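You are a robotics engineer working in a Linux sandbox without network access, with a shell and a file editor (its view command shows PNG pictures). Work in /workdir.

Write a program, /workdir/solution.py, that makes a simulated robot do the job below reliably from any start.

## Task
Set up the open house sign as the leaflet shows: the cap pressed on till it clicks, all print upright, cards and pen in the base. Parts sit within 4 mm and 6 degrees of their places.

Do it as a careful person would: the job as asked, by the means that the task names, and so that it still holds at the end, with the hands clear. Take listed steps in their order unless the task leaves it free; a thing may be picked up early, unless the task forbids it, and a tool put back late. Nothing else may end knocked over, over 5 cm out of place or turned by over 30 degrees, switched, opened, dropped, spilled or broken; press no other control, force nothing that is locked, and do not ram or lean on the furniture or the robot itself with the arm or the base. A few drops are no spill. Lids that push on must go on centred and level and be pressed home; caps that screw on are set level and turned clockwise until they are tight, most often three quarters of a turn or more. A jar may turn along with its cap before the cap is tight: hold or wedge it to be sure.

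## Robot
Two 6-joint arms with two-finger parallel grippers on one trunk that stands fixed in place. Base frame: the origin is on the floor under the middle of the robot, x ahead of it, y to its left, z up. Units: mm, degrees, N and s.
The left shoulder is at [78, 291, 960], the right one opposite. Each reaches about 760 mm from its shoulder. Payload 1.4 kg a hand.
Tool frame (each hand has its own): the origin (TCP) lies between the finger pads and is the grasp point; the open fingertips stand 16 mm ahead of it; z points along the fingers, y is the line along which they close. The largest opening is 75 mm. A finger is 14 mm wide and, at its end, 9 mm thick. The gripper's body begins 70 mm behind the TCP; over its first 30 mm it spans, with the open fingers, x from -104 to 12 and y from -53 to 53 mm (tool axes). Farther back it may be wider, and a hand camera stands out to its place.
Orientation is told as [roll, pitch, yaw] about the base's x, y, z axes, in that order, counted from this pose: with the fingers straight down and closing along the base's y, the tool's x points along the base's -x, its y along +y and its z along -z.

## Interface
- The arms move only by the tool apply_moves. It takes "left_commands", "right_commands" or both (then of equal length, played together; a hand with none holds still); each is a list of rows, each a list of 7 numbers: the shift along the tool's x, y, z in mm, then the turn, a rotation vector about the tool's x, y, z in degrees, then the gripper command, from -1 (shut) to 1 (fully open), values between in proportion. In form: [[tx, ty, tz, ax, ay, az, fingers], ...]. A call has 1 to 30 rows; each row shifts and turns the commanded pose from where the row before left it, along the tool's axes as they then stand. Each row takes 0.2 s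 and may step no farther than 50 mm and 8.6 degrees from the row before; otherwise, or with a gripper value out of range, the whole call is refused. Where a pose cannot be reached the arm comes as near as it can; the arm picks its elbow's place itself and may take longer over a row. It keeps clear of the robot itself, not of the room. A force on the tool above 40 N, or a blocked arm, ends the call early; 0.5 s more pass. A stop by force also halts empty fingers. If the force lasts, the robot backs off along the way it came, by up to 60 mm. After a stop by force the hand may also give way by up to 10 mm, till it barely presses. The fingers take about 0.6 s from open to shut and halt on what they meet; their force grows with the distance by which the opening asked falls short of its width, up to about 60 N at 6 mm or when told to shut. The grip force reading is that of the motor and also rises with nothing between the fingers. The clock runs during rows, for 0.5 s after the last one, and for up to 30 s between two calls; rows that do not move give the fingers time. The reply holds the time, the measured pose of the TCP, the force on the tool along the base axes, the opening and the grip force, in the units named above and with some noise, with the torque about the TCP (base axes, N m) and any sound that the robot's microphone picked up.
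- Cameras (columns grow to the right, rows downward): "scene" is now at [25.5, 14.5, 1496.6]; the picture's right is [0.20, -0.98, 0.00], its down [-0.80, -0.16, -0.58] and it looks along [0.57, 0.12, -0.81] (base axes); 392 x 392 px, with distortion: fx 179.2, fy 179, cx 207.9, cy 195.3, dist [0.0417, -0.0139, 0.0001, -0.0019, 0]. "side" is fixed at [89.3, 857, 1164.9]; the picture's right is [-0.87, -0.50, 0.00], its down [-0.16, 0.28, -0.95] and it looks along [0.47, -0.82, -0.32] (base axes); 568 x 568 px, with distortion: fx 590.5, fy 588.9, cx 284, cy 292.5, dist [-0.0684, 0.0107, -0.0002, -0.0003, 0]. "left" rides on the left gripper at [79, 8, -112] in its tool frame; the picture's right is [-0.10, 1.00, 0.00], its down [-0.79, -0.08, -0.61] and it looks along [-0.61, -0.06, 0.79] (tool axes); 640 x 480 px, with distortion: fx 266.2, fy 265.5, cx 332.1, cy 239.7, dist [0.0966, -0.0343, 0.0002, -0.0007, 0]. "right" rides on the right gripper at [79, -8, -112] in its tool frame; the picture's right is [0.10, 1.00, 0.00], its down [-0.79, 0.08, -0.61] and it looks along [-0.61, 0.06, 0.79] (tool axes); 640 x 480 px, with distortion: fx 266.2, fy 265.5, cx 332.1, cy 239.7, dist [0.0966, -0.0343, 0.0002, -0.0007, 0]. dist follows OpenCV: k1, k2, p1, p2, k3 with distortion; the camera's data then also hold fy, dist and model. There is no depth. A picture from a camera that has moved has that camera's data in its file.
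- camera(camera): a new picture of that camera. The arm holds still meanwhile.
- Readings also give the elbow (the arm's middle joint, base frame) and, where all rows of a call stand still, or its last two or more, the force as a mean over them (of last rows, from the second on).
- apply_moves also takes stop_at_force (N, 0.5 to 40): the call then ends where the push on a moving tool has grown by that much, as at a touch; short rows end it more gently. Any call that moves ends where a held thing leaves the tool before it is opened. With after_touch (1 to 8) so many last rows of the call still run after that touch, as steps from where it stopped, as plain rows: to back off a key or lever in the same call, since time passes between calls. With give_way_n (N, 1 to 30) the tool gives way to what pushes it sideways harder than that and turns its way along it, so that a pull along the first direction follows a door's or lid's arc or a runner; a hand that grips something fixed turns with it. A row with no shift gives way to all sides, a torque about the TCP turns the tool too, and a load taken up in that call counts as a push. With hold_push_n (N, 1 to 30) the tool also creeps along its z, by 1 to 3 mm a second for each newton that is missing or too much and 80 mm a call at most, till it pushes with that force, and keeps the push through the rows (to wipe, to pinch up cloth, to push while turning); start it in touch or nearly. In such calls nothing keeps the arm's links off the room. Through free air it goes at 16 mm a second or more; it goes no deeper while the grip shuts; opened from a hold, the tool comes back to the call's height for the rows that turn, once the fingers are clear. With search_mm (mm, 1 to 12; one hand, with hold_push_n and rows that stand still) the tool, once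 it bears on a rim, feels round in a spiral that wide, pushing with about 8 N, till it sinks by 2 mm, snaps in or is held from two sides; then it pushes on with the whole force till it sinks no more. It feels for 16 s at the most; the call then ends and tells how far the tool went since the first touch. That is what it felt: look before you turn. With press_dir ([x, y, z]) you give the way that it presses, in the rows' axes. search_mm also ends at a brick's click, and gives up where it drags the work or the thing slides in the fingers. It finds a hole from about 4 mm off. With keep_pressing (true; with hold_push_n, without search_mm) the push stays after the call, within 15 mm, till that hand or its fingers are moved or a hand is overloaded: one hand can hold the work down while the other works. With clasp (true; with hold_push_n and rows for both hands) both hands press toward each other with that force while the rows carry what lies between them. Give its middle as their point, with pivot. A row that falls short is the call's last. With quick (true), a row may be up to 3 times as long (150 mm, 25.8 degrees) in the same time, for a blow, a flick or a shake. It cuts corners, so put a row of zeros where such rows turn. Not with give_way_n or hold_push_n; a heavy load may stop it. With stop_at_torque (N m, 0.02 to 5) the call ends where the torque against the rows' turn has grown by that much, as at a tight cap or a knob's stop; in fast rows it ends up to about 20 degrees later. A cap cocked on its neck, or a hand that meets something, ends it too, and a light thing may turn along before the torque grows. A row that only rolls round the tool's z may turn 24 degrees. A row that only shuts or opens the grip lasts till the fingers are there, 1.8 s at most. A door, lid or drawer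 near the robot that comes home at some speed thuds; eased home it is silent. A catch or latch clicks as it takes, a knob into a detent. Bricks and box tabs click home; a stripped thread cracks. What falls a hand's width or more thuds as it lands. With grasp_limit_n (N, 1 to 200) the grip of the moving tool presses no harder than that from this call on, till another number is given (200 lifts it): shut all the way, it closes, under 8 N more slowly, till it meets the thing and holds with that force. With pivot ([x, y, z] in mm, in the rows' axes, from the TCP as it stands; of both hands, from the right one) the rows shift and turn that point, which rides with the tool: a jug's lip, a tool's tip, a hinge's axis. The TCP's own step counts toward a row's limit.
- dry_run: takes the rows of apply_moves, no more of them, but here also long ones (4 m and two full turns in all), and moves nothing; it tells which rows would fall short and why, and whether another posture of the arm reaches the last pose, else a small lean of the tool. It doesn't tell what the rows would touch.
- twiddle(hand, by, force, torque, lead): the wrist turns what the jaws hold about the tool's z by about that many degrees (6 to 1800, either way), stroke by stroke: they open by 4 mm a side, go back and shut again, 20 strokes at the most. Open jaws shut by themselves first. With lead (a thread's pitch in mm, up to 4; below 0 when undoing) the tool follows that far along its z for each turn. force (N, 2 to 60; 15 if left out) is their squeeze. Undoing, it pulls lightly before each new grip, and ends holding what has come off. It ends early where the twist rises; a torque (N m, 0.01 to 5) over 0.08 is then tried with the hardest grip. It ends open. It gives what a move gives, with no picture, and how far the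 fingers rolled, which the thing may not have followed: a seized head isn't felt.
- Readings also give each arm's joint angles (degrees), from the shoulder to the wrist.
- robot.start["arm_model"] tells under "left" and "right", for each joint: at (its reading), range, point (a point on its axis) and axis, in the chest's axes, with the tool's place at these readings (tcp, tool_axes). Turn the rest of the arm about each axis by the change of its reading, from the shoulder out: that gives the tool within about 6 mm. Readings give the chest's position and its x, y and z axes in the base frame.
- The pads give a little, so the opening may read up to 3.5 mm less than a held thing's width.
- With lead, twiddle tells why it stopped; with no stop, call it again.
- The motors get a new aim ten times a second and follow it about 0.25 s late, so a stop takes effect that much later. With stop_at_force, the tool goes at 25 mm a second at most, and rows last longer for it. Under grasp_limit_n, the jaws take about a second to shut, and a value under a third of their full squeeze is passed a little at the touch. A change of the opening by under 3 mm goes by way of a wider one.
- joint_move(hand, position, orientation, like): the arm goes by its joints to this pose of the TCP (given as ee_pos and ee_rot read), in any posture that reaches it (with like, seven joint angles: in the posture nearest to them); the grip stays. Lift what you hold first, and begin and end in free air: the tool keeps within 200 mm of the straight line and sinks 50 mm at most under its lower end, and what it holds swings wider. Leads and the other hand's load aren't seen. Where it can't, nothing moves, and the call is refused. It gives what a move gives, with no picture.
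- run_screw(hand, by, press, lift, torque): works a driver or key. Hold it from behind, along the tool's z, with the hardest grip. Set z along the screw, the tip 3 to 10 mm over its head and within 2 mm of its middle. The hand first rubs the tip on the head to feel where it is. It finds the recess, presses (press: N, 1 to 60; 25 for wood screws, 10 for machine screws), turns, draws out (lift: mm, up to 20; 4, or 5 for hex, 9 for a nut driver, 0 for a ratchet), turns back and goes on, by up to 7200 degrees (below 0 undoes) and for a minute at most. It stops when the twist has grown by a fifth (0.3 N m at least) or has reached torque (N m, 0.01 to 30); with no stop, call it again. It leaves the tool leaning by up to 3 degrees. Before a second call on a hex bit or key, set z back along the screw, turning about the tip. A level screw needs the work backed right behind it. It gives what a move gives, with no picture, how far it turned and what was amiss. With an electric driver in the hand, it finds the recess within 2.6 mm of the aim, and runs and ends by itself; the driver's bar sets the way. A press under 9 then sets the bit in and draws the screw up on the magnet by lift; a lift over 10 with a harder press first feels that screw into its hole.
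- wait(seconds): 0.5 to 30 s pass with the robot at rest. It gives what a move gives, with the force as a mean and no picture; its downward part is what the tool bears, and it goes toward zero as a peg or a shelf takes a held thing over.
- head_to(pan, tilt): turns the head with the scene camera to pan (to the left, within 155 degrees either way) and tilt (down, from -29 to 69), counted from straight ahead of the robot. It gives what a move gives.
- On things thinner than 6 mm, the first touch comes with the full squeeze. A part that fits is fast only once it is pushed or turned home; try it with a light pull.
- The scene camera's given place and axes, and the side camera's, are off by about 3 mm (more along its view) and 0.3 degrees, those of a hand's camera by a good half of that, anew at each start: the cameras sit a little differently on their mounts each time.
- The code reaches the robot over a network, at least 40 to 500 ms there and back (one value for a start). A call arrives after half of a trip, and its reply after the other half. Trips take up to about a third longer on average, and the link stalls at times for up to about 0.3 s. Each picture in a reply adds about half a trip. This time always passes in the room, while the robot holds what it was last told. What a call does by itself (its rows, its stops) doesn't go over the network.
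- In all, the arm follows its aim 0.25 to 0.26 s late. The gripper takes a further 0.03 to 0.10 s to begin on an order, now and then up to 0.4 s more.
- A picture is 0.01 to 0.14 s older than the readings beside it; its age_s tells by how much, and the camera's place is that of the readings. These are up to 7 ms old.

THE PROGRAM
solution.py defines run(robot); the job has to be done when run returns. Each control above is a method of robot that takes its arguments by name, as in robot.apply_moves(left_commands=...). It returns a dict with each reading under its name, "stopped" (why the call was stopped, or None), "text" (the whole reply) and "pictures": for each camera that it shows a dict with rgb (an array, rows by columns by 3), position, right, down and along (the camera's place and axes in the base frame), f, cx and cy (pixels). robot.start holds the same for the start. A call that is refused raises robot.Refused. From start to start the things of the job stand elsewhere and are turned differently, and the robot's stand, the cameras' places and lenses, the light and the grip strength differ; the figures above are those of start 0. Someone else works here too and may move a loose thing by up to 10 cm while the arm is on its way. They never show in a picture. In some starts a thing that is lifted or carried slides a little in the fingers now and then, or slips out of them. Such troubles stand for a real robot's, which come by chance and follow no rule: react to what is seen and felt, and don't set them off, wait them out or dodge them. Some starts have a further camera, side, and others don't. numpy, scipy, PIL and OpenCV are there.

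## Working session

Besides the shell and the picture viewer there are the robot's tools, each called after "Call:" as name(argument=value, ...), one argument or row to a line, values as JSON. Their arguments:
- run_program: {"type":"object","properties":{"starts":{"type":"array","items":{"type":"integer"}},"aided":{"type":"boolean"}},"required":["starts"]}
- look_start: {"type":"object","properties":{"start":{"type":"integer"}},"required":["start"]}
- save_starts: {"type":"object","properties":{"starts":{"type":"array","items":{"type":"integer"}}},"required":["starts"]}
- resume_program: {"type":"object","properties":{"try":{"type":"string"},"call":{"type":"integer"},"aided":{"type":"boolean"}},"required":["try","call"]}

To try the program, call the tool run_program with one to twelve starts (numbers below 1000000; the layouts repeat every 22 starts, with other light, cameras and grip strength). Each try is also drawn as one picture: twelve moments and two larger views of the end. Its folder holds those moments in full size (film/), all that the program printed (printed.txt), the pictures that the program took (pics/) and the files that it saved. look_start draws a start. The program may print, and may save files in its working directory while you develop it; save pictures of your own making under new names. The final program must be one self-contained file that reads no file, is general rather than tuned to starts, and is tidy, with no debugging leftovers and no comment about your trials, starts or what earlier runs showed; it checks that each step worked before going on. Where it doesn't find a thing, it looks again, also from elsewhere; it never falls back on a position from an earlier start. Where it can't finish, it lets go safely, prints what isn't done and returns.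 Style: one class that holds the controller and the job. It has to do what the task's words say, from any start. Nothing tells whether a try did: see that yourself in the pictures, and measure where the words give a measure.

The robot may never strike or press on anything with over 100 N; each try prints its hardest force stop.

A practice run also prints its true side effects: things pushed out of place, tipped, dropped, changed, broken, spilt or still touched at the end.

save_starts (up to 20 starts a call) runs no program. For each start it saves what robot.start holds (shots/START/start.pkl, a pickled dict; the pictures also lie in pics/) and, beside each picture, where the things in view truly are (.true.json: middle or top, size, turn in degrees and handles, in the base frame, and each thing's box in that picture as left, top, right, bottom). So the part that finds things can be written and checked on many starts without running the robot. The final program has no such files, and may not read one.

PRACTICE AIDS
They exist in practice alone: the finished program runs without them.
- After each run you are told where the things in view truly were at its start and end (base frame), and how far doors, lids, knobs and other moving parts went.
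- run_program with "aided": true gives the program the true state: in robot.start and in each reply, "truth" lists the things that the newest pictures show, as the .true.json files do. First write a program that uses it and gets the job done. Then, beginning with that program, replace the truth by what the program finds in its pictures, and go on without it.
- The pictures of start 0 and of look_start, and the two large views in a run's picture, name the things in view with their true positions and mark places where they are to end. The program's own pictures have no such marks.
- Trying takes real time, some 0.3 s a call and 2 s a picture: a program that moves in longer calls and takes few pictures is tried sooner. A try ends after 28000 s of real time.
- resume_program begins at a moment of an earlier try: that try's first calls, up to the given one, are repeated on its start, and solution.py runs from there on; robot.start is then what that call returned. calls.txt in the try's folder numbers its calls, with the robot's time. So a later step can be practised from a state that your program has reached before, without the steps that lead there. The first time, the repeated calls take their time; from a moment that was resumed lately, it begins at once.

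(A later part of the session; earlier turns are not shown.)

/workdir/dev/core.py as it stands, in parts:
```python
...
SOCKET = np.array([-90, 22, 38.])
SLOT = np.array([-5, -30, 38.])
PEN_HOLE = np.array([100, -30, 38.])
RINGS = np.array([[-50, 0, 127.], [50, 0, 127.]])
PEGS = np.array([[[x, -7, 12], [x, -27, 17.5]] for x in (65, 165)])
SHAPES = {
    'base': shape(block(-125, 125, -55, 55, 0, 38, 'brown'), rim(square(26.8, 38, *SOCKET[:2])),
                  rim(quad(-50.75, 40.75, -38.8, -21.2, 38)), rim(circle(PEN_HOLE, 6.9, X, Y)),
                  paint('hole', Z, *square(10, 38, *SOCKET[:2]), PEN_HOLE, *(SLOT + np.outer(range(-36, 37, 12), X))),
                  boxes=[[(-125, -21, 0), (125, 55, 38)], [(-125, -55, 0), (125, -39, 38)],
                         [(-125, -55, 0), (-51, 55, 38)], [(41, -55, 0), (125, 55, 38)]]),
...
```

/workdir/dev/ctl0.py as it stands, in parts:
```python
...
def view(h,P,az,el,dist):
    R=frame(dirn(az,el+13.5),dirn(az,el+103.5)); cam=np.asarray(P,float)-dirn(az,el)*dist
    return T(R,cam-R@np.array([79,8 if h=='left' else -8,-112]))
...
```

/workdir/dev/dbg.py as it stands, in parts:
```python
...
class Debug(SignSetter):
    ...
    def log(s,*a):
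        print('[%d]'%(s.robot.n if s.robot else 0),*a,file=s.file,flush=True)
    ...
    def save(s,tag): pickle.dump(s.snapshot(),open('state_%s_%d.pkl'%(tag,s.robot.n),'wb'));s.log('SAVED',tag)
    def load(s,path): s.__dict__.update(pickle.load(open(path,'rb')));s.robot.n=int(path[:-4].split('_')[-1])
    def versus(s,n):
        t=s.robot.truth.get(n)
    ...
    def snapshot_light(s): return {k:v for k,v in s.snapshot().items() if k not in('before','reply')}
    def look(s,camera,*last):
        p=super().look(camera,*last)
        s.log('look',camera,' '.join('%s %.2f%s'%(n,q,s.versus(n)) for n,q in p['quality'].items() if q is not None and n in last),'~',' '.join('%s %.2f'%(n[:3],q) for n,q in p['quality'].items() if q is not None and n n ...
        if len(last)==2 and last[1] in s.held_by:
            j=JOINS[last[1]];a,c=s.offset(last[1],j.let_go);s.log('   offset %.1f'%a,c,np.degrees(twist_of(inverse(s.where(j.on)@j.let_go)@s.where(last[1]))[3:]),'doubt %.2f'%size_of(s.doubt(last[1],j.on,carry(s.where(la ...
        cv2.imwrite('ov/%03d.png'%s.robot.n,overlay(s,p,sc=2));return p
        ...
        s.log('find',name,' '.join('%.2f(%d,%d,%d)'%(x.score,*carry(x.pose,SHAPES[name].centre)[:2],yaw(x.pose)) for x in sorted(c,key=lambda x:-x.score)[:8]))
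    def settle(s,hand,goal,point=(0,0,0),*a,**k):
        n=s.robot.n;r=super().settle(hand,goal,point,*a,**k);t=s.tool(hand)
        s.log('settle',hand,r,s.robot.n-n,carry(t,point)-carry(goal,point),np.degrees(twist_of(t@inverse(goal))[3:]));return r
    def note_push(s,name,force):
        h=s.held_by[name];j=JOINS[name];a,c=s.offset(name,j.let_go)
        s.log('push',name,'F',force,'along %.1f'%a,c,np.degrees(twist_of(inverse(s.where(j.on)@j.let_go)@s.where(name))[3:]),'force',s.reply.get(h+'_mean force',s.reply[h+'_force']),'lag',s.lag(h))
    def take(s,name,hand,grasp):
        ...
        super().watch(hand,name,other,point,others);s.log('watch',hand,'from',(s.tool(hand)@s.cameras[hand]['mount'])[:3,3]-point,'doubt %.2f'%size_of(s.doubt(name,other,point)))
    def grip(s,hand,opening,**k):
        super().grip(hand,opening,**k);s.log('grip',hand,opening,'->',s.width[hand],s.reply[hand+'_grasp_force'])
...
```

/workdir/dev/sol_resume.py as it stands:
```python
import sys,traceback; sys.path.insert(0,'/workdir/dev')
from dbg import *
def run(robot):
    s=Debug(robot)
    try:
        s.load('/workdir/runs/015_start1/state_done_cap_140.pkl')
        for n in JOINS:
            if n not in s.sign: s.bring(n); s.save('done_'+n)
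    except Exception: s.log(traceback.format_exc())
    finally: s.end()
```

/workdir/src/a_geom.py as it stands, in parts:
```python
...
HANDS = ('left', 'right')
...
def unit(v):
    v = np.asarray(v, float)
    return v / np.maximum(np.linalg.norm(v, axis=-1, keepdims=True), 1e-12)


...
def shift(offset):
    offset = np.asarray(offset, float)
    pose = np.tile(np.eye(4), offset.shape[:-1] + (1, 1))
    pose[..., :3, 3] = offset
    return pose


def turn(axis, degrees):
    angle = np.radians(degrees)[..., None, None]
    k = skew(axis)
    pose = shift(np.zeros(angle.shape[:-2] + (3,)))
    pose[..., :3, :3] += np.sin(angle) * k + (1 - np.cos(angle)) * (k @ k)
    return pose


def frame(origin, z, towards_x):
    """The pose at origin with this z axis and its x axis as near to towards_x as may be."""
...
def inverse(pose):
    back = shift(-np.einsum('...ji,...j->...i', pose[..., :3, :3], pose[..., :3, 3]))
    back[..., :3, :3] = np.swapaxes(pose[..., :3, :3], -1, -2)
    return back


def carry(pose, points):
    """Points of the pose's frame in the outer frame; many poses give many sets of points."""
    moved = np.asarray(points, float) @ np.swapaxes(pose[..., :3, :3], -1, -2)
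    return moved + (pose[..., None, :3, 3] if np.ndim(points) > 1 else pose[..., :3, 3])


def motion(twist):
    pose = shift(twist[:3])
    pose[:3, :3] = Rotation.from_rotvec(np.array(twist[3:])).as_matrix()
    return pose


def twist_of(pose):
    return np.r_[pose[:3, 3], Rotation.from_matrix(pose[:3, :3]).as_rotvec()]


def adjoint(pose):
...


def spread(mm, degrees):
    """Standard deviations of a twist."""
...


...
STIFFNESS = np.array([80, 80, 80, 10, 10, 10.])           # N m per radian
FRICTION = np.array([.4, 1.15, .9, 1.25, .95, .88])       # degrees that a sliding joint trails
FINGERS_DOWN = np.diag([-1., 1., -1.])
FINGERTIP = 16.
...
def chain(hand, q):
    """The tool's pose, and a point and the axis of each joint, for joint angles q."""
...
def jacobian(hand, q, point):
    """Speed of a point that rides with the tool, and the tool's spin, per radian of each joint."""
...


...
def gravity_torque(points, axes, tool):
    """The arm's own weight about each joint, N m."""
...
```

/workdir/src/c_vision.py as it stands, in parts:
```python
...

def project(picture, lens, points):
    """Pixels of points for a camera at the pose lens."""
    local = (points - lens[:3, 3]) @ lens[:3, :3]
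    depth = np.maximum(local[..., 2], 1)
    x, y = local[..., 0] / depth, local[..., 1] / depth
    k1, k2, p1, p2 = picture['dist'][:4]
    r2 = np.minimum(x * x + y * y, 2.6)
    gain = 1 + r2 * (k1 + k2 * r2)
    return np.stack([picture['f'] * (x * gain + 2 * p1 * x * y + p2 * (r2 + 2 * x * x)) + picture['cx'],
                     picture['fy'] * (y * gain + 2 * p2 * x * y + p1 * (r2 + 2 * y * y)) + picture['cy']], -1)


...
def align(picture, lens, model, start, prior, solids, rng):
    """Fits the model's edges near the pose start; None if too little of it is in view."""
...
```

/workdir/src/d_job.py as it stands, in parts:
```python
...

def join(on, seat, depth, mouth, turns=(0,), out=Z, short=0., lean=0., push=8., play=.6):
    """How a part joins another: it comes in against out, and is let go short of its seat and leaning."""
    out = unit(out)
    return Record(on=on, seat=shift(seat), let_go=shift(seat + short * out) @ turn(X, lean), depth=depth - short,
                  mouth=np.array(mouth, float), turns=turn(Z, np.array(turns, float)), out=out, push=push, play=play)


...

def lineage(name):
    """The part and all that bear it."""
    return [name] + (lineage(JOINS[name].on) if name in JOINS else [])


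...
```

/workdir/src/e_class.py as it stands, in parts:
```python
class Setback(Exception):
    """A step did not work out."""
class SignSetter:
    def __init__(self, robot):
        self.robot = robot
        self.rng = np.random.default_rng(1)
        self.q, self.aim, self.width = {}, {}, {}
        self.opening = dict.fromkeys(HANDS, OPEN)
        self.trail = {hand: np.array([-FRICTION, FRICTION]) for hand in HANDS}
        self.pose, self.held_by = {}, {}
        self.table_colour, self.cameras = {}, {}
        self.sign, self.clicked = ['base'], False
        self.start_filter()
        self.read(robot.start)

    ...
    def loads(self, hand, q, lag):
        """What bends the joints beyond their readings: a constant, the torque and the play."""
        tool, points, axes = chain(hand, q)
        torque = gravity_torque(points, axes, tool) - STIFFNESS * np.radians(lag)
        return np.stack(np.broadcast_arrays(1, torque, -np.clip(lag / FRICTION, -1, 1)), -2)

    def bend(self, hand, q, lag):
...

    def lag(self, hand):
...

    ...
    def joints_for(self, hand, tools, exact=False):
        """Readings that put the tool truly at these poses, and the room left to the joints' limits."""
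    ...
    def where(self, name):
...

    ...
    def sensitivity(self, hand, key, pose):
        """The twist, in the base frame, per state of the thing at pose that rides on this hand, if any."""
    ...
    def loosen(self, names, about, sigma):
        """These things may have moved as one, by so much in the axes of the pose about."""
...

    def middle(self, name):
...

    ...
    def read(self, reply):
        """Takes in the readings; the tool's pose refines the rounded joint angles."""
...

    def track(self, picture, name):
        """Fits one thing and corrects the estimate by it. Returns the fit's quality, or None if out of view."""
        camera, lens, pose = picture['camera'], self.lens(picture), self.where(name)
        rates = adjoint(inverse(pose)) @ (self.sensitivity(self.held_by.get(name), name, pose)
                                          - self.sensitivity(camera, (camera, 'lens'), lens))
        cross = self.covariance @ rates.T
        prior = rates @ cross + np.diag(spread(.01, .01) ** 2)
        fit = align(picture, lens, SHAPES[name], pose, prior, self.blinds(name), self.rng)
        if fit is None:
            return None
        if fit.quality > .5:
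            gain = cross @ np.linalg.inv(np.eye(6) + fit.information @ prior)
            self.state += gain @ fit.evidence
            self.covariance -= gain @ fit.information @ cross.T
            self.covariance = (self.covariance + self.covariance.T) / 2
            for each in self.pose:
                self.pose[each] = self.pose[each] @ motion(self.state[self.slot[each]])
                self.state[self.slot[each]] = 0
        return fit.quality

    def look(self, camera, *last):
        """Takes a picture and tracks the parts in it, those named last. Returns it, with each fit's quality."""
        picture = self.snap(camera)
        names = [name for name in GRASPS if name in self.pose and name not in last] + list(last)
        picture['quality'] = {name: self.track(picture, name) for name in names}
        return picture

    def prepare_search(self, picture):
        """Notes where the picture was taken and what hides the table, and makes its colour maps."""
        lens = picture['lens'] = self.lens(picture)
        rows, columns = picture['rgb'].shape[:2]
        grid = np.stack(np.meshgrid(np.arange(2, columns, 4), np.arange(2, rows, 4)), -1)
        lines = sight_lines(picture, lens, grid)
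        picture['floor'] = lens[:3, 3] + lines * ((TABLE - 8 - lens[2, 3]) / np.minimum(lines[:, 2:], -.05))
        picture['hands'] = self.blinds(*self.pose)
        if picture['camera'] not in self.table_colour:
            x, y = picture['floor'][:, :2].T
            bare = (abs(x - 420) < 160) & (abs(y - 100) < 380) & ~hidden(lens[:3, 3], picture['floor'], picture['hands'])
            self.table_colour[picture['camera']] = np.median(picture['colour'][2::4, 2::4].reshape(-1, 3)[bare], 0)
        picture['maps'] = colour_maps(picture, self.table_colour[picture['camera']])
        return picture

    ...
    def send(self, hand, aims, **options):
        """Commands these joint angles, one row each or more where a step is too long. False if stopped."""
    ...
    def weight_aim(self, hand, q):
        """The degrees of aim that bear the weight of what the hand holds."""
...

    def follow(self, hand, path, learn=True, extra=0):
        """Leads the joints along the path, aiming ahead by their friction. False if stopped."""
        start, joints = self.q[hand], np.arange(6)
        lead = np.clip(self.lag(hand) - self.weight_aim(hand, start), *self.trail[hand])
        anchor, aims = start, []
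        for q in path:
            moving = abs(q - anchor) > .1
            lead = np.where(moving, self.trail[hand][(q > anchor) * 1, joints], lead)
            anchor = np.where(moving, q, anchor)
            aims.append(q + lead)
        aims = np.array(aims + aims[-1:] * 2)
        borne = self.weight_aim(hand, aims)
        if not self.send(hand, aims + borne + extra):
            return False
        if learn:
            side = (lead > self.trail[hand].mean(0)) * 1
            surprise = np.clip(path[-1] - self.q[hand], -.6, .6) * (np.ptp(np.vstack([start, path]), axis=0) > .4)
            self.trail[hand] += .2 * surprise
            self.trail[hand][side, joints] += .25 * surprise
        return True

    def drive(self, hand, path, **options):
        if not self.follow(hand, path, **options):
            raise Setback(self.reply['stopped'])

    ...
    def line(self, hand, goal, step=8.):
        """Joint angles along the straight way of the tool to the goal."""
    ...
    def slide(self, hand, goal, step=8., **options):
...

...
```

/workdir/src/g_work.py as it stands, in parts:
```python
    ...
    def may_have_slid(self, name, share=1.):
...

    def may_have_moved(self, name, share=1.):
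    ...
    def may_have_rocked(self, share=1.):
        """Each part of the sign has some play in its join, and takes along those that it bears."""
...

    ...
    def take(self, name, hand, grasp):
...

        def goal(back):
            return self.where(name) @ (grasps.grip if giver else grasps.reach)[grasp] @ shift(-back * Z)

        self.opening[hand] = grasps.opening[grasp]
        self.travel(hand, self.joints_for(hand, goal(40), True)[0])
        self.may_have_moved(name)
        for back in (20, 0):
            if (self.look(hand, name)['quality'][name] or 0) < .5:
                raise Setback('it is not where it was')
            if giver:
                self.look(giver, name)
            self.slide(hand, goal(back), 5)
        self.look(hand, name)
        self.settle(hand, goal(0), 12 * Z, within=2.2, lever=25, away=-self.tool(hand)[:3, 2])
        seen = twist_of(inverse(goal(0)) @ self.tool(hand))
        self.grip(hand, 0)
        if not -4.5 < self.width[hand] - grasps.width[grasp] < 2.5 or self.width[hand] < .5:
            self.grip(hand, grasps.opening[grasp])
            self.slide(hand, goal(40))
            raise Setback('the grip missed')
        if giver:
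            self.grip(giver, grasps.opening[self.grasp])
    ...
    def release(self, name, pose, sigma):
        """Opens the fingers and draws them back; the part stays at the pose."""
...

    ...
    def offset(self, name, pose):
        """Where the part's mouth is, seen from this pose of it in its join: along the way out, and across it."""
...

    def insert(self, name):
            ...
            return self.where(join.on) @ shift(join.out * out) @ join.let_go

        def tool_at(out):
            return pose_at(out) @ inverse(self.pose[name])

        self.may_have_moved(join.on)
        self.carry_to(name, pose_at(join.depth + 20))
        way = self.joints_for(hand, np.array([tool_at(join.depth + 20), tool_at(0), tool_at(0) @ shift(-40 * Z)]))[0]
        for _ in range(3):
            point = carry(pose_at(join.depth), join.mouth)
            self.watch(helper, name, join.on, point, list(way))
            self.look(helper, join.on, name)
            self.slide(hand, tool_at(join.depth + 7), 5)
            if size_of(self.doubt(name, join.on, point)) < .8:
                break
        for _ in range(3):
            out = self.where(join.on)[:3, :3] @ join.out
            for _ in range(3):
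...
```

```bash
cd /workdir; python3 - <<'EOF'
p='/workdir/src/a_geom.py'; s=open(p).read()
s=s.replace("FRICTION = np.array([.4, 1.15, .9, 1.25, .95, .88])       # degrees that a sliding joint trails\n",
"""FRICTION = np.array([[.4, .33, .3, 1.1, .97, .85], [0, .135, .14, .2, 0, 0]])   # degrees of lag: plain, per N m
JERK = np.array([.12, .27, .35, .28, .15, .17])           # degrees by which a sticking joint misses its aim
""")
open(p,'w').write(s)
p='/workdir/src/e_class.py'; s=open(p).read()
s=s.replace("self.trail = {hand: np.array([-FRICTION, FRICTION]) for hand in HANDS}","self.trail = {hand: np.array([[0, -.2, -.2, 0, 0, 0]] * 2) for hand in HANDS}")
s=s.replace("""        torque = gravity_torque(points, axes, tool) - STIFFNESS * np.radians(lag)
        return np.stack(np.broadcast_arrays(1, torque, -np.clip(lag / FRICTION, -1, 1)), -2)""","""        weight = gravity_torque(points, axes, tool)
        play = -np.clip(lag / (FRICTION[0] + FRICTION[1] * abs(weight)), -1, 1)
        return np.stack(np.broadcast_arrays(1, weight - STIFFNESS * np.radians(lag), play), -2)""")
a=s.index("    def follow(");b=s.index("    def drive(")
s=s[:a]+'''    def band(self, hand, q):
        """How far the joints lag behind their aim as they slide backwards, and forwards."""
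        tool, points, axes = chain(hand, q)
        width = FRICTION[0] + FRICTION[1] * abs(gravity_torque(points, axes, tool))
        return self.trail[hand] + self.weight_aim(hand, q) + (-width, width)

    def follow(self, hand, path, learn=True, extra=0):
        """Leads the joints along the path, aiming ahead by their friction. False if stopped."""
        start = anchor = self.q[hand]
        low, high = self.band(hand, start)
        side, aims = np.clip((self.lag(hand) - low) / (high - low), 0, 1), []
        for q in path:
            moving = abs(q - anchor) > .1
            side, anchor = np.where(moving, q > anchor, side), np.where(moving, q, anchor)
            low, high = self.band(hand, q)
            aims.append(q + low + side * (high - low) + extra)
        if not self.send(hand, aims + aims[-1:] * 2):
            return False
        if learn:
            surprise = np.clip(path[-1] - self.q[hand], -.8, .8) * (np.ptp(np.vstack([start, path]), axis=0) > 1)
            self.trail[hand] += surprise * (.04 + .08 * np.array([1 - side, side]))
        return True

'''+s[b:]
a=s.index("    def settle(");b=s.index("    def grip(")
s=s[:a]+'''    def miss(self, hand, goal, point, tolerance):
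        """The twist about a point of the tool's frame that leads to the goal, and the weights to judge it by.

        The tolerance is a pose for its axes and the twist that counts as one along each of them.
        """
        tool, (about, sigma) = self.tool(hand), tolerance
        weights = np.kron(np.eye(2), about[:3, :3].T) / sigma[:, None]
        return weights @ np.r_[carry(goal, point) - carry(tool, point), twist_of(goal @ inverse(tool))[3:]], weights

    def nudge(self, hand, goal, point, tolerance, away):
        """One stroke towards the goal, by only those joints that promise the least error in spite of their jerks.

        A joint whose step is too short to free it first draws back, in the direction away.
        """
        q, (miss, weights) = self.q[hand], self.miss(hand, goal, point, tolerance)
        rates = np.radians(jacobian(hand, q + self.bend(hand, q, self.lag(hand)), carry(self.tool(hand), point)))
        subsets = np.array(list(itertools.product((0, 1), repeat=6)))[1:]
        partial = weights @ rates * subsets[:, None, :]
        steps = np.linalg.solve(np.swapaxes(partial, 1, 2) @ partial + .01 * np.eye(6), (miss @ partial)[..., None])[..., 0]
        best = (((miss - np.einsum('sij,sj->si', partial, steps)) ** 2).sum(1) + ((partial * JERK) ** 2).sum((1, 2))).argmin()
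        step, band = steps[best], self.band(hand, q)
        stuck = np.maximum(np.where(step > 0, self.lag(hand) - band[1], band[0] - self.lag(hand)), 0)
        short = (subsets[best] > 0) & (abs(step) < .4 + stuck)
        back = q + short * (step + .8 * np.where(away @ rates[:3] < 0, -1, 1))
        self.drive(hand, [back] * 2 * int(short.any()) + list(np.linspace(back, q + step, 4)[1:]), learn=False)

    def settle(self, hand, goal, point, tolerance, away):
        """Nudges the tool till it is within the tolerance, which widens as the strokes go by."""
        for leeway in np.linspace(.9, 1.9, 12):
            if np.linalg.norm(self.miss(hand, goal, point, tolerance)[0]) < leeway:
                break
            self.nudge(hand, goal, point, tolerance, away)

'''+s[b:]
a=s.index("    def track(");b=s.index("    def look(")
s=s[:a]+'''    def track(self, picture, name):
        """Fits one thing and corrects the estimate by it. Returns the fit's quality, 0 if it is out of view."""
        camera, lens, pose = picture['camera'], self.lens(picture), self.where(name)
        rates = adjoint(inverse(pose)) @ (self.sensitivity(self.held_by.get(name), name, pose)
                                          - self.sensitivity(camera, (camera, 'lens'), lens))
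        blinds, about = self.blinds(name), adjoint(inverse(pose) @ self.middle(name))
        for slack, needed in ((spread(.01, .01), GOOD_FIT), (spread(2, 1.2), GOOD_FIT + .1)):
            prior = rates @ self.covariance @ rates.T + about * slack ** 2 @ about.T
            fit = align(picture, lens, SHAPES[name], pose, prior, blinds, self.rng)
            if fit is None:
                return 0
            if fit.quality > needed:
                break
        else:
            return min(fit.quality, GOOD_FIT)
        self.loosen([name], self.middle(name), slack)
        cross = self.covariance @ rates.T
        gain = cross @ np.linalg.inv(np.eye(6) + fit.information @ prior)
        self.state += gain @ fit.evidence
        self.covariance -= gain @ fit.information @ cross.T
        self.covariance = (self.covariance + self.covariance.T) / 2
        for each in self.pose:
            self.pose[each] = self.pose[each] @ motion(self.state[self.slot[each]])
            self.state[self.slot[each]] = 0
        return fit.quality

'''+s[b:]
s=s.replace("    def prepare_search(",'''    def sees(self, camera, *names):
        """Looks, and tells whether the last thing named is where it is thought to be."""
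        return self.look(camera, *names)['quality'][names[-1]] > GOOD_FIT

    def prepare_search(''')
open(p,'w').write(s)
p='/workdir/src/c_vision.py'; s=open(p).read()
s=s.replace("def project(","GOOD_FIT = .58     # the share of a thing's edges that must show in a picture\n\n\ndef project(",1)
open(p,'w').write(s)

p='/workdir/src/d_job.py'; s=open(p).read()
a=s.index("def join(");b=s.index("def lineage")
s=s[:a]+'''def join(on, seat, depth, tolerance, mouth=0 * Z, turns=(0,), out=Z, short=0., lean=0., push=8., play=.6):
    """How a part joins another: its mouth comes in against out, and it is let go short of its seat and leaning."""
    out = unit(out)
    return Record(on=on, seat=shift(seat), let_go=shift(seat + short * out) @ turn(X, lean), depth=depth - short,
                  tolerance=tolerance, mouth=mouth, turns=turn(Z, np.array(turns, float)), out=out, push=push, play=play)


JOINS = {
    'post': join('base', SOCKET - 33 * Z, 33, spread((1.3, 1.3, 3), 2), turns=range(0, 360, 90)),
    'arm': join('post', 200 * Z, 55, spread((1.1, 1.1, 3), 2)),
    'cap': join('post', 239 * Z, 16, spread((1.1, 1.1, 3), 2), turns=range(0, 360, 90), push=20, play=.05),
    'panel': join('arm', np.array([115, -11, 13.1]) - RINGS.mean(0), 21, spread((1.4, 3, 1.4), (6, 1.3, 2)), RINGS.mean(0),
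                  out=PEGS[0, 1] - PEGS[0, 0], short=5, push=0, play=(3, .3, .5)),
    'strip': join('arm', np.array([115, 0, 24.]), 22, spread((1.1, .9, 3), (3, 1.5, .8)), push=4),
    'cards': join('base', SLOT - 13 * Z, 13, spread((1, 1, 3), (3, 2, 1.1)), short=7, lean=10, push=4),
    'pen': join('base', PEN_HOLE - 30 * Z, 30, spread((2, 2, 3), (2, 2, 20)), turns=range(0, 360, 20), short=4, push=4),
}


'''+s[b:]
open(p,'w').write(s)

p='/workdir/src/g_work.py'; s=open(p).read()
s=s.replace("if (self.look(hand, name)['quality'][name] or 0) < .5:","if not self.sees(hand, name):")
s=s.replace("self.settle(hand, goal(0), 12 * Z, within=2.2, lever=25, away=-self.tool(hand)[:3, 2])","self.settle(hand, goal(0), 12 * Z, (goal(0), spread(2, 5)), -goal(0)[:3, 2])")
a=s.index("        for _ in range(3):\n            out =");b=s.index("    def note_push")
s=s[:a]+'''        for _ in range(4):
            for _ in range(3):
                self.look(hand, join.on, name)
                self.look(helper, join.on, name)
                target = self.target(name, join.depth + 3)
                if np.linalg.norm(self.miss(hand, *target[:3])[0]) < 1.2:
                    break
                self.settle(hand, *target)
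            pushed = self.push_home(name)
            self.may_have_moved(join.on, .5)
            self.may_have_slid(name, .5)
            self.look(hand, join.on, name)
            self.look(helper, join.on, name)
            along, across = self.offset(name, join.let_go)
            if self.clicked or pushed and along < 2.5 and np.linalg.norm(across) < 3.5:
                break
            self.slide(hand, tool_at(join.depth + 7), 4, learn=False)
            self.may_have_moved(join.on, .5)
        else:
            raise Setback('it does not go in')
        self.release(name, self.where(join.on) @ join.seat, spread(1.5, 1.5))
        self.sign.append(name)
        self.may_have_rocked()
        self.look(hand, name)
        self.look(helper, name)

    def target(self, name, out):
        """What nudge needs to bring the held part to so far out from where it is let go."""
        join = JOINS[name]
        parent = self.where(join.on)
        return (parent @ shift(join.out * out) @ join.let_go @ inverse(self.pose[name]), carry(self.pose[name], join.mouth),
                (parent, join.tolerance), parent[:3, :3] @ join.out)

    def push_home(self, name):
        """Goes in step by step; where the part sticks, pushes harder and shakes it. Returns whether it is home."""
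        hand, join = self.held_by[name], JOINS[name]
        force, along, self.clicked = -1, self.offset(name, join.let_go)[0], False
        while force <= join.push:
            goal, mouth, tolerance, out = self.target(name, max(along - 7, -2))
            if force <= 0:
                self.nudge(hand, goal, mouth, tolerance, out)
            else:
                angles = np.arange(20) * np.pi / 4
                circle = np.c_[np.cos(angles), np.sin(angles)] * np.sin(angles / 5)[:, None] * 1.5
                shaken = self.joints_for(hand, shift(circle @ frame(0 * Z, out, X)[:3, :2].T) @ goal, True)[0]
                torque = -force * out @ jacobian(hand, self.q[hand], carry(self.tool(hand), mouth))[:3] / 1000
                self.drive(hand, np.vstack([self.line(hand, goal, 2), shaken]), learn=False,
                           extra=np.degrees(torque / STIFFNESS))
            self.note_push(name, force)
            before, along = along, self.offset(name, join.let_go)[0]
            if self.clicked or along < 1 and name != 'cap':
                return True
            force = -1 if before - along > 3 else force + (1 if force < 0 else 2)
        return False

'''+s[b:]
open(p,'w').write(s)
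p='/workdir/dev/dbg.py'; s=open(p).read()
a=s.index("    def settle(");b=s.index("    def note_push")
s=s[:a]+'''    def settle(s,hand,goal,point,tol,away):
        n=s.robot.n;super().settle(hand,goal,point,tol,away)
        if s.robot.n>n: s.log('settle',hand,s.robot.n-n,'miss',s.miss(hand,goal,point,tol)[0])
'''+s[b:]
s=s.replace("if q is not None and n in last","if n in last").replace("if q is not None and n not in last","if q and n not in last")
s=s.replace("'force',s.reply.get(h+'_mean force',s.reply[h+'_force']),","")
s=s.replace("s.robot.n=int(path[:-4].split('_')[-1])","s.robot.n=int(path[:-4].split('_')[-1])\n    def retrail(s): s.trail={hand: np.array([[0, -.2, -.2, 0, 0, 0]] * 2) for hand in HANDS}")
open(p,'w').write(s)
EOF
sh tools/build.sh; cp dev/sol_resume.py solution.py; sed -i 's#015_start1/state_done_cap_140.pkl.)#016_start1/state_took_panel_150.pkl\x27);s.retrail()#' solution.py; cat solution.py | sed -n 6p
```

```text
        s.load('/workdir/runs/016_start1/state_took_panel_150.pkl');s.retrail()
```

Call:
resume_program(
  try="016_start1",
  call=150,
  aided=true,
)

```text
start 1: the program ran to its end; ended at 815 s after 244 calls; force stops 0; side effects: none; picture: runs/019_start1/film.png
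truly, at the start (base frame, mm): sign base middle [447.0, 206.0, 759.0], turned 17.0 degrees; sign post middle [444.0, 340.0, 753.0], turned -91.0 degrees; sign arm middle [446.0, 463.0, 763.0], turned 11.0 degrees; sign panel middle [571.0, -38.0, 815.0], turned -90.0 degrees; open house strip middle [515.0, -39.0, 767.0], turned -90.0 degrees; business card pack middle [348.0, 40.0, 748.0], turned -99.0 degrees; pen middle [382.0, -113.0, 756.0], turned -107.0 degrees; post cap middle [593.0, 547.0, 758.0], turned -11.0 degrees; pen rest middle [382.0, -113.0, 747.0], turned -107.0 degrees; silk gladiolus middle [474.0, 675.0, 776.0], turned -90.0 degrees; stem rest middle [466.0, 750.0, 759.0], turned -90.0 degrees; silk gladiolus middle [474.0, 750.0, 776.0], turned -90.0 degrees
truly, at the end (base frame, mm): sign base middle [446.0, 205.0, 759.0], turned 16.0 degrees; sign post middle [356.0, 202.0, 873.0], turned -164.0 degrees; sign arm middle [438.0, 220.0, 966.0], turned 16.0 degrees; sign panel middle [468.0, 226.0, 893.0], turned 16.0 degrees; open house strip middle [469.0, 235.0, 987.0], turned 16.0 degrees; business card pack middle [449.0, 175.0, 789.0], turned 17.0 degrees; pen middle [551.0, 202.0, 812.0], turned -30.0 degrees; post cap middle [357.0, 202.0, 1002.0], turned 17.0 degrees; slotted holder middle [546.0, -38.0, 749.0], turned -90.0 degrees; leaflet middle [761.0, 30.0, 873.0], turned -105.0 degrees; pen rest middle [381.0, -114.0, 747.0], turned -108.0 degrees; silk gladiolus middle [474.0, 675.0, 776.0], turned -90.0 degrees; silk gladiolus middle [474.0, 750.0, 776.0], turned -90.0 degrees; stem rest middle [466.0, 750.0, 759.0], turned -90.0 degrees
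```

```bash
cd /workdir; ls; ls runs | tail -8; wc -l src/*.py dev/dbg.py; cat tools/l.sh; sh tools/l.sh 019_start1 | cut -c1-220 | tail -120
```

```text
dev
geo.pkl
geo0.pkl
pics
runs
shots
solution.py
src
start0
tools
view
014_start1
015_start1
016_start1
017_start1
017_start12
017_start4
018_start12
019_start1
  163 src/a_geom.py
  189 src/b_shapes.py
  214 src/c_vision.py
   98 src/d_job.py
  457 src/e_class.py
  127 src/f_plan.py
  228 src/g_work.py
   30 src/h_run.py
   95 dev/dbg.py
 1601 total
#!/bin/sh
# l.sh run [pattern to drop]
grep -v "find \|SAVED\|^ *\^\|^ *~" /workdir/runs/$1/log.txt | sed 's/ ~.*//' | grep -v "look [a-z]* *$" | grep -v "${2:-zzzz}" | cut -c1-170
[271] look left cards 0.94[-3.2  0.4  0.3]
[273] look right cards 0.92[-2.7  0.4  0.4]
[274] look left cards 0.99[-2.7  0.4  0.4]
[276] look right cards 0.88[-2.2  0.6  0.3]
[279] settle right 3 miss [-0.9 -0.4 -0.1 -0.1 -0.3 -0. ]
[280] grip right 0 -> 15.3 52.7
[281] grip left 32.0 -> 31.9 0.0
[283] look right cards 0.92[-2.4  0.2  0. ]
[283] in hand [ 2.2 -0.4  0.3  0.2  1.8 -0.1] width 15.2 lag [ 0.4  1.3 -0.8 -2.  -1.   0.7]
[283] INSERT cards
[287] look right cards 0.90[-2.1  0.8  0.7]
[288] watch left from [-153.8  149.9  155.7] doubt 0.83
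[289] look left base 0.89[-2.4  0.2  0.1] cards 0.85[-3.   1.3  1.4]
[289]    offset 23.2 [-5.4  3.6  0. ] [-0.3  3.9  1.8] doubt 0.44
[291] look right base 0.76[-2.3 -0.   0.1] cards 0.92[-3.3  0.4  0.7]
[291]    offset 9.5 [-2.1  0.4  0. ] [-0.2  0.4 -0. ] doubt 0.43
[292] look left base 0.89[-2.3 -0.   0.1] cards 0.67[-3.3  0.2  0.8]
[292]    offset 9.5 [-2.2  0.2  0. ] [-0.2  0.4 -0.2] doubt 0.36
[299] settle right 7 miss [ 1.3 -0.  -0.3  0.2  0.1 -0. ]
[300] look right base 0.81[-2.3  0.   0.1] cards 0.78[-2.7  1.2  1. ]
[300]    offset 9.7 [-1.5 -0.2  0. ] [-0.6 -0.1  0.1] doubt 0.36
[301] look left base 0.86[-2.2 -0.   0.1] cards 0.92[-2.5 -0.6  0.6]
[301]    offset 9.3 [-1.7 -2.2  0. ] [-1.  -0.2 -1.2] doubt 1.12
[302] settle right 1 miss [ 0.2  0.3 -0.6  0.3  0.3  0.2]
[303] look right base 0.69[-2.2 -0.   0.1] cards 0.93[-2.9 -1.1  0.5]
[303]    offset 11.2 [-0.3  0.3  0. ] [-0.4 -0.5 -0.6] doubt 0.36
[304] look left base 0.91[-2.2 -0.1  0.1] cards 0.96[-2.7 -1.   0.4]
[304]    offset 11.1 [-0.1  0.4  0. ] [-0.4 -0.5 -0.5] doubt 0.30
[305] push cards F -1 along 7.2 [2.  2.1 0. ] [-0.7 -0.6  0.4] lag [ 0.1  1.5  0.7 -2.  -0.9 -0.7]
[306] push cards F -1 along 7.3 [3.2 4.  0. ] [-0.5 -0.9  0.5] lag [ 0.   2.6  0.7 -1.4 -0.9 -0.8]
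[307] push cards F 0 along 6.8 [4.6 3.2 0. ] [-0.5 -1.3  0.2] lag [ 0.   2.5  0.4  1.6 -1.1 -0.9]
[308] push cards F 2 along 6.8 [4.4 5.  0. ] [ 0.6 -1.2  0.6] lag [ 0.1 -0.8  1.5  2.9 -1.5 -0.6]
[309] push cards F 4 along 6.8 [2.6 3.8 0. ] [ 0.4 -0.8  0.7] lag [ 0.2 -0.1  2.2  3.9 -1.5 -0.5]
[310] look right base 0.83[-3.   1.   0.1] cards 0.93[-2.5  0.9  0.6]
[310]    offset 6.4 [3.8 2.6 0. ] [ 0.3 -1.2  0.7] doubt 0.55
[311] look left base 0.88[-2.6  0.2  0.2] cards 0.98[-2.8 -0.3  1.1]
[311]    offset 6.9 [3.  2.4 0. ] [ 0.2 -1.2  0.6] doubt 0.32
[313] look right base 0.79[-0.4 -2.2  0.2] cards 0.93[-0.5 -2.6  0.9]
[313]    offset 12.6 [-2.4  2.8  0. ] [0.  0.2 0.5] doubt 0.37
[314] look left base 0.86[-2.1 -0.4 -0.6] cards 0.93[-1.6 -1.2  0. ]
[314]    offset 12.6 [-1.9  2.3  0. ] [-0.1  0.4  0.6] doubt 1.19
[316] settle right 2 miss [ 0.7  0.7 -0.2  0.3 -0.   0.2]
[317] look right base 0.72[-2.1 -0.4 -0.4] cards 0.65[-2.5 -2.  -0.5]
[317]    offset 8.8 [-0.7 -1.2  0. ] [-0.4  0.1 -0. ] doubt 0.44
[318] look left base 0.84[-2.2 -0.4 -0.2] cards 0.98[-1.5 -1.9  0.7]
[318]    offset 9.8 [ 0.5 -1.5  0. ] [-0.6 -0.1 -0.2] doubt 1.29
[321] settle right 3 miss [ 0.6 -0.8  0.1  0.  -0.3 -0.3]
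[322] look right base 0.64[-2.1 -0.5 -0.2] cards 0.91[-1.3 -1.   0.5]
[322]    offset 8.5 [-1.1  1.1  0. ] [-0.   0.5  0.1] doubt 0.35
[323] look left base 0.83[-2.1 -0.4 -0.2] cards 0.94[-1.6 -1.5  0.1]
[323]    offset 8.1 [-1.6  0.6  0. ] [-0.4  0.6  0.4] doubt 1.06
[330] settle right 7 miss [-0.1  1.   0.6  0.3 -0.1  0.2]
[331] push cards F -1 along 6.7 [ 2.8 -0.2  0. ] [-0.8 -0.3  0.1] lag [-0.2  2.4 -0.5 -1.7 -1.3 -0.6]
[332] push cards F 0 along 6.9 [4.9 1.1 0. ] [-0.3 -0.6  0.1] lag [-0.1  2.5 -0.5 -1.2 -1.2 -0.8]
[333] push cards F 2 along 5.9 [4.4 2.9 0. ] [ 0.2 -0.8  0.4] lag [ 0.2 -1.1  2.2  1.8 -1.4 -0.6]
[334] push cards F 4 along 5.8 [2.5 3.3 0. ] [-0.1 -1.2  0.6] lag [ 0.1 -0.1  1.9  4.  -2.2 -0.5]
[335] look right base 0.90[-3.7  1.2 -0.1] cards 0.95[-2.9  0.4  0.2]
[335]    offset 6.2 [3.9 1.8 0. ] [ 0.3 -1.2 -0.1] doubt 0.60
[336] look left base 0.88[-2.9  0.2  0.7] cards 1.00[-2.1 -1.7  0.6]
[336]    offset 5.9 [3.6 0.8 0. ] [-0.  -1.5  0.6] doubt 1.35
[338] look right base 0.89[-2.7 -1.1  0.1] cards 0.93[-1.5 -2.4  0.7]
[338]    offset 19.5 [1.2 2.9 0. ] [-0.  -0.5 -0.8] doubt 0.52
[339] look left base 0.77[-2.6 -0.3  0.1] cards 0.93[-1.7 -1.8  0.9]
[339]    offset 19.7 [0.8 2.8 0. ] [ 0.1 -0.4 -0.8] doubt 0.34
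[341] settle right 2 miss [ 0.2  0.1 -0.2  0.4 -0.1  0.2]
[342] look right base 0.74[-2.5 -0.3  0.1] cards 0.93[-1.9 -1.4  0.8]
[342]    offset 9.5 [-0.4 -0.   0. ] [-1.1  0.1 -0.3] doubt 0.33
[343] look left base 0.83[-2.5 -0.3  0.1] cards 0.83[-1.9 -1.3  0.8]
[343]    offset 9.5 [-0.4  0.   0. ] [-1.1  0.2 -0.2] doubt 0.28
[344] push cards F -1 along 5.3 [1.1 1.1 0. ] [-1.1 -0.1 -0.1] lag [-0.3  2.1 -0.7 -1.6 -1.  -1.1]
[345] push cards F -1 along 5.2 [1.4 0.7 0. ] [-1.  -0.  -0.1] lag [-0.2  2.5 -0.7 -1.6 -0.9 -1. ]
[346] push cards F 0 along 5.1 [1.8 0.9 0. ] [-0.8 -0.1 -0.4] lag [-0.2  2.5 -0.8 -1.4 -0.9 -1.1]
[347] push cards F 2 along 5.5 [0.9 2.7 0. ] [ 0.7 -0.5  0.3] lag [ 0.2 -0.2  0.8 -0.1 -0.9 -0.9]
[348] push cards F 4 along 0.1 [-0.8 -0.1  0. ] [ 0.1  0.2 -0.3] lag [ 0.3 -0.4  2.   0.6  0.4 -1.3]
[349] look right base 0.87[-2.9  0.1  0.1] cards 0.88[-3.  -1.2  0.4]
[349]    offset 0.2 [-1.6 -0.4  0. ] [ 0.2  0.4 -0.6] doubt 1.03
[350] look left base 0.86[-2.7  0.2  0.1] cards 0.73[-2.3 -0.8  0.3]
[350]    offset 0.1 [-0.8 -0.2  0. ] [ 0.4  0.2 -0.5] doubt 0.39
[351] grip right 32.0 -> 32.1 0.4
[353] look right cards 0.83[-2.3 -0.4  0.4]
[354] look left cards 0.84[-2.3 -0.4  0.4]
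[354] inserted cards TRUE [-0.9  0.4 -1.5] yaw 1 tilt 0 [-0.6 -0.3 -1.2 -0.3 -0.3  1.3]
[354] TAKE pen right 5
[357] look right pen 0.77[-7.1 -0.7  1.1]
[359] look right pen 0.70[-7.1 -0.8  1.4]
[361] look right pen 0.70[-7.3 -0.7  1.5]
[362] settle right 1 miss [-0.2  0.1 -0.2  0.1 -0.1 -0.2]
[363] grip right 0 -> 10.3 52.8
[365] look right pen 0.93[-7.  -1.2  1.8]
[365] in hand [ 1.1  0.6  0.3 -0.1 -1.3  0.3] width 10.3 lag [ 0.4 -1.5 -1.5  0.9 -0.9  0.9]
[365] INSERT pen
[368] look right pen 0.75[-3.  -0.9 -0.3]
[370] watch left from [ -4.5 244.1  92.3] doubt 2.23
[371] look left base 0.84[-2.7  1.1  0.1] pen 0.72[-2.3  0.8  0.4]
[371]    offset 44.3 [-4.5  1.5  0. ] [-1.5  0.2  0.6] doubt 2.24
[374] watch left from [ 44.8 137.4 233.6] doubt 2.31
[375] look left base 0.92[-2.6  0.7  0.2] pen 0.82[-1.9  0.9 -0.4]
[375]    offset 28.4 [-3.2  2.5  0. ] [0.3 0.1 0.1] doubt 0.95
[377] watch left from [-191.3  176.   107.4] doubt 1.02
[378] look left base 0.95[-2.6  1.   0.2] pen 0.00[-2.  -0.3 -0.3]
[378]    offset 34.4 [0.5 0.6 0. ] [-0.1 -0.   0.3] doubt 1.00
[380] look right base 0.84[-2.5  0.8  0.2] pen 0.58[-1.5 -0.1  0.2]
[380]    offset 30.0 [-1.9 -0.7  0. ] [-0.2  0.3  0.4] doubt 0.95
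[381] look left base 0.94[-2.5  0.8  0.2] pen 0.00[-2.5 -0.1 -0.8]
[381]    offset 30.0 [-1.8 -0.7  0. ] [-0.2  0.3  0.4] doubt 0.95
[382] push pen F -1 along 24.9 [-0.   0.9  0. ] [ 0.1 -0.4  0.3] lag [-0.4  2.2 -0.1 -1.6  0.7  0.8]
[383] push pen F -1 along 18.7 [ 0.1 -0.2  0. ] [ 0.2 -0.5  0.1] lag [-0.4  2.4 -0.4 -1.3  1.   0.7]
[384] push pen F -1 along 17.3 [ 0.3 -0.4  0. ] [ 0.2 -0.5 -0.1] lag [-0.4  2.9 -0.4 -2.4  0.7  0.7]
[385] push pen F 0 along 17.0 [-0.1 -0.1  0. ] [ 0.3 -0.4 -0.1] lag [-0.4  3.1 -0.4  0.   0.8  1. ]
[387] push pen F 2 along 1.3 [-3.2 -2.3  0. ] [-0.1  0.8 -0.1] lag [ 0.2 -1.3  0.6  1.1  1.   0.7]
[388] push pen F -1 along -4.7 [-2.9 -1.9  0. ] [ 0.2  0.2 -0.3] lag [ 0.1  2.3 -0.1 -1.9  0.7  0.7]
[389] look right base 0.95[-2.7  2.   0.2] pen 0.00[-2.9  1.  -0.3]
[389]    offset -4.5 [-1.4 -1.5  0. ] [0.2 0.3 0.3] doubt 3.86
[390] look left base 0.82[-2.7  1.2  0.2] pen 0.00[-2.7  0.6 -0.3]
[390]    offset -4.6 [-1.1 -1.4  0. ] [0.1 0.3 0.2] doubt 3.85
[391] grip right 35.5 -> 35.3 0.1
[393] look right pen 0.78[-1.5  2.1  0.4]
[394] look left pen 0.00[-1.5  2.1  0.4]
[394] inserted pen TRUE [ 0.1 -1.8 -3. ] yaw -46 tilt 4 [-0.2  0.5 -2.9  2.   1.5 -0. ]
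[394] END real 460 cpu 81 sim 814
```

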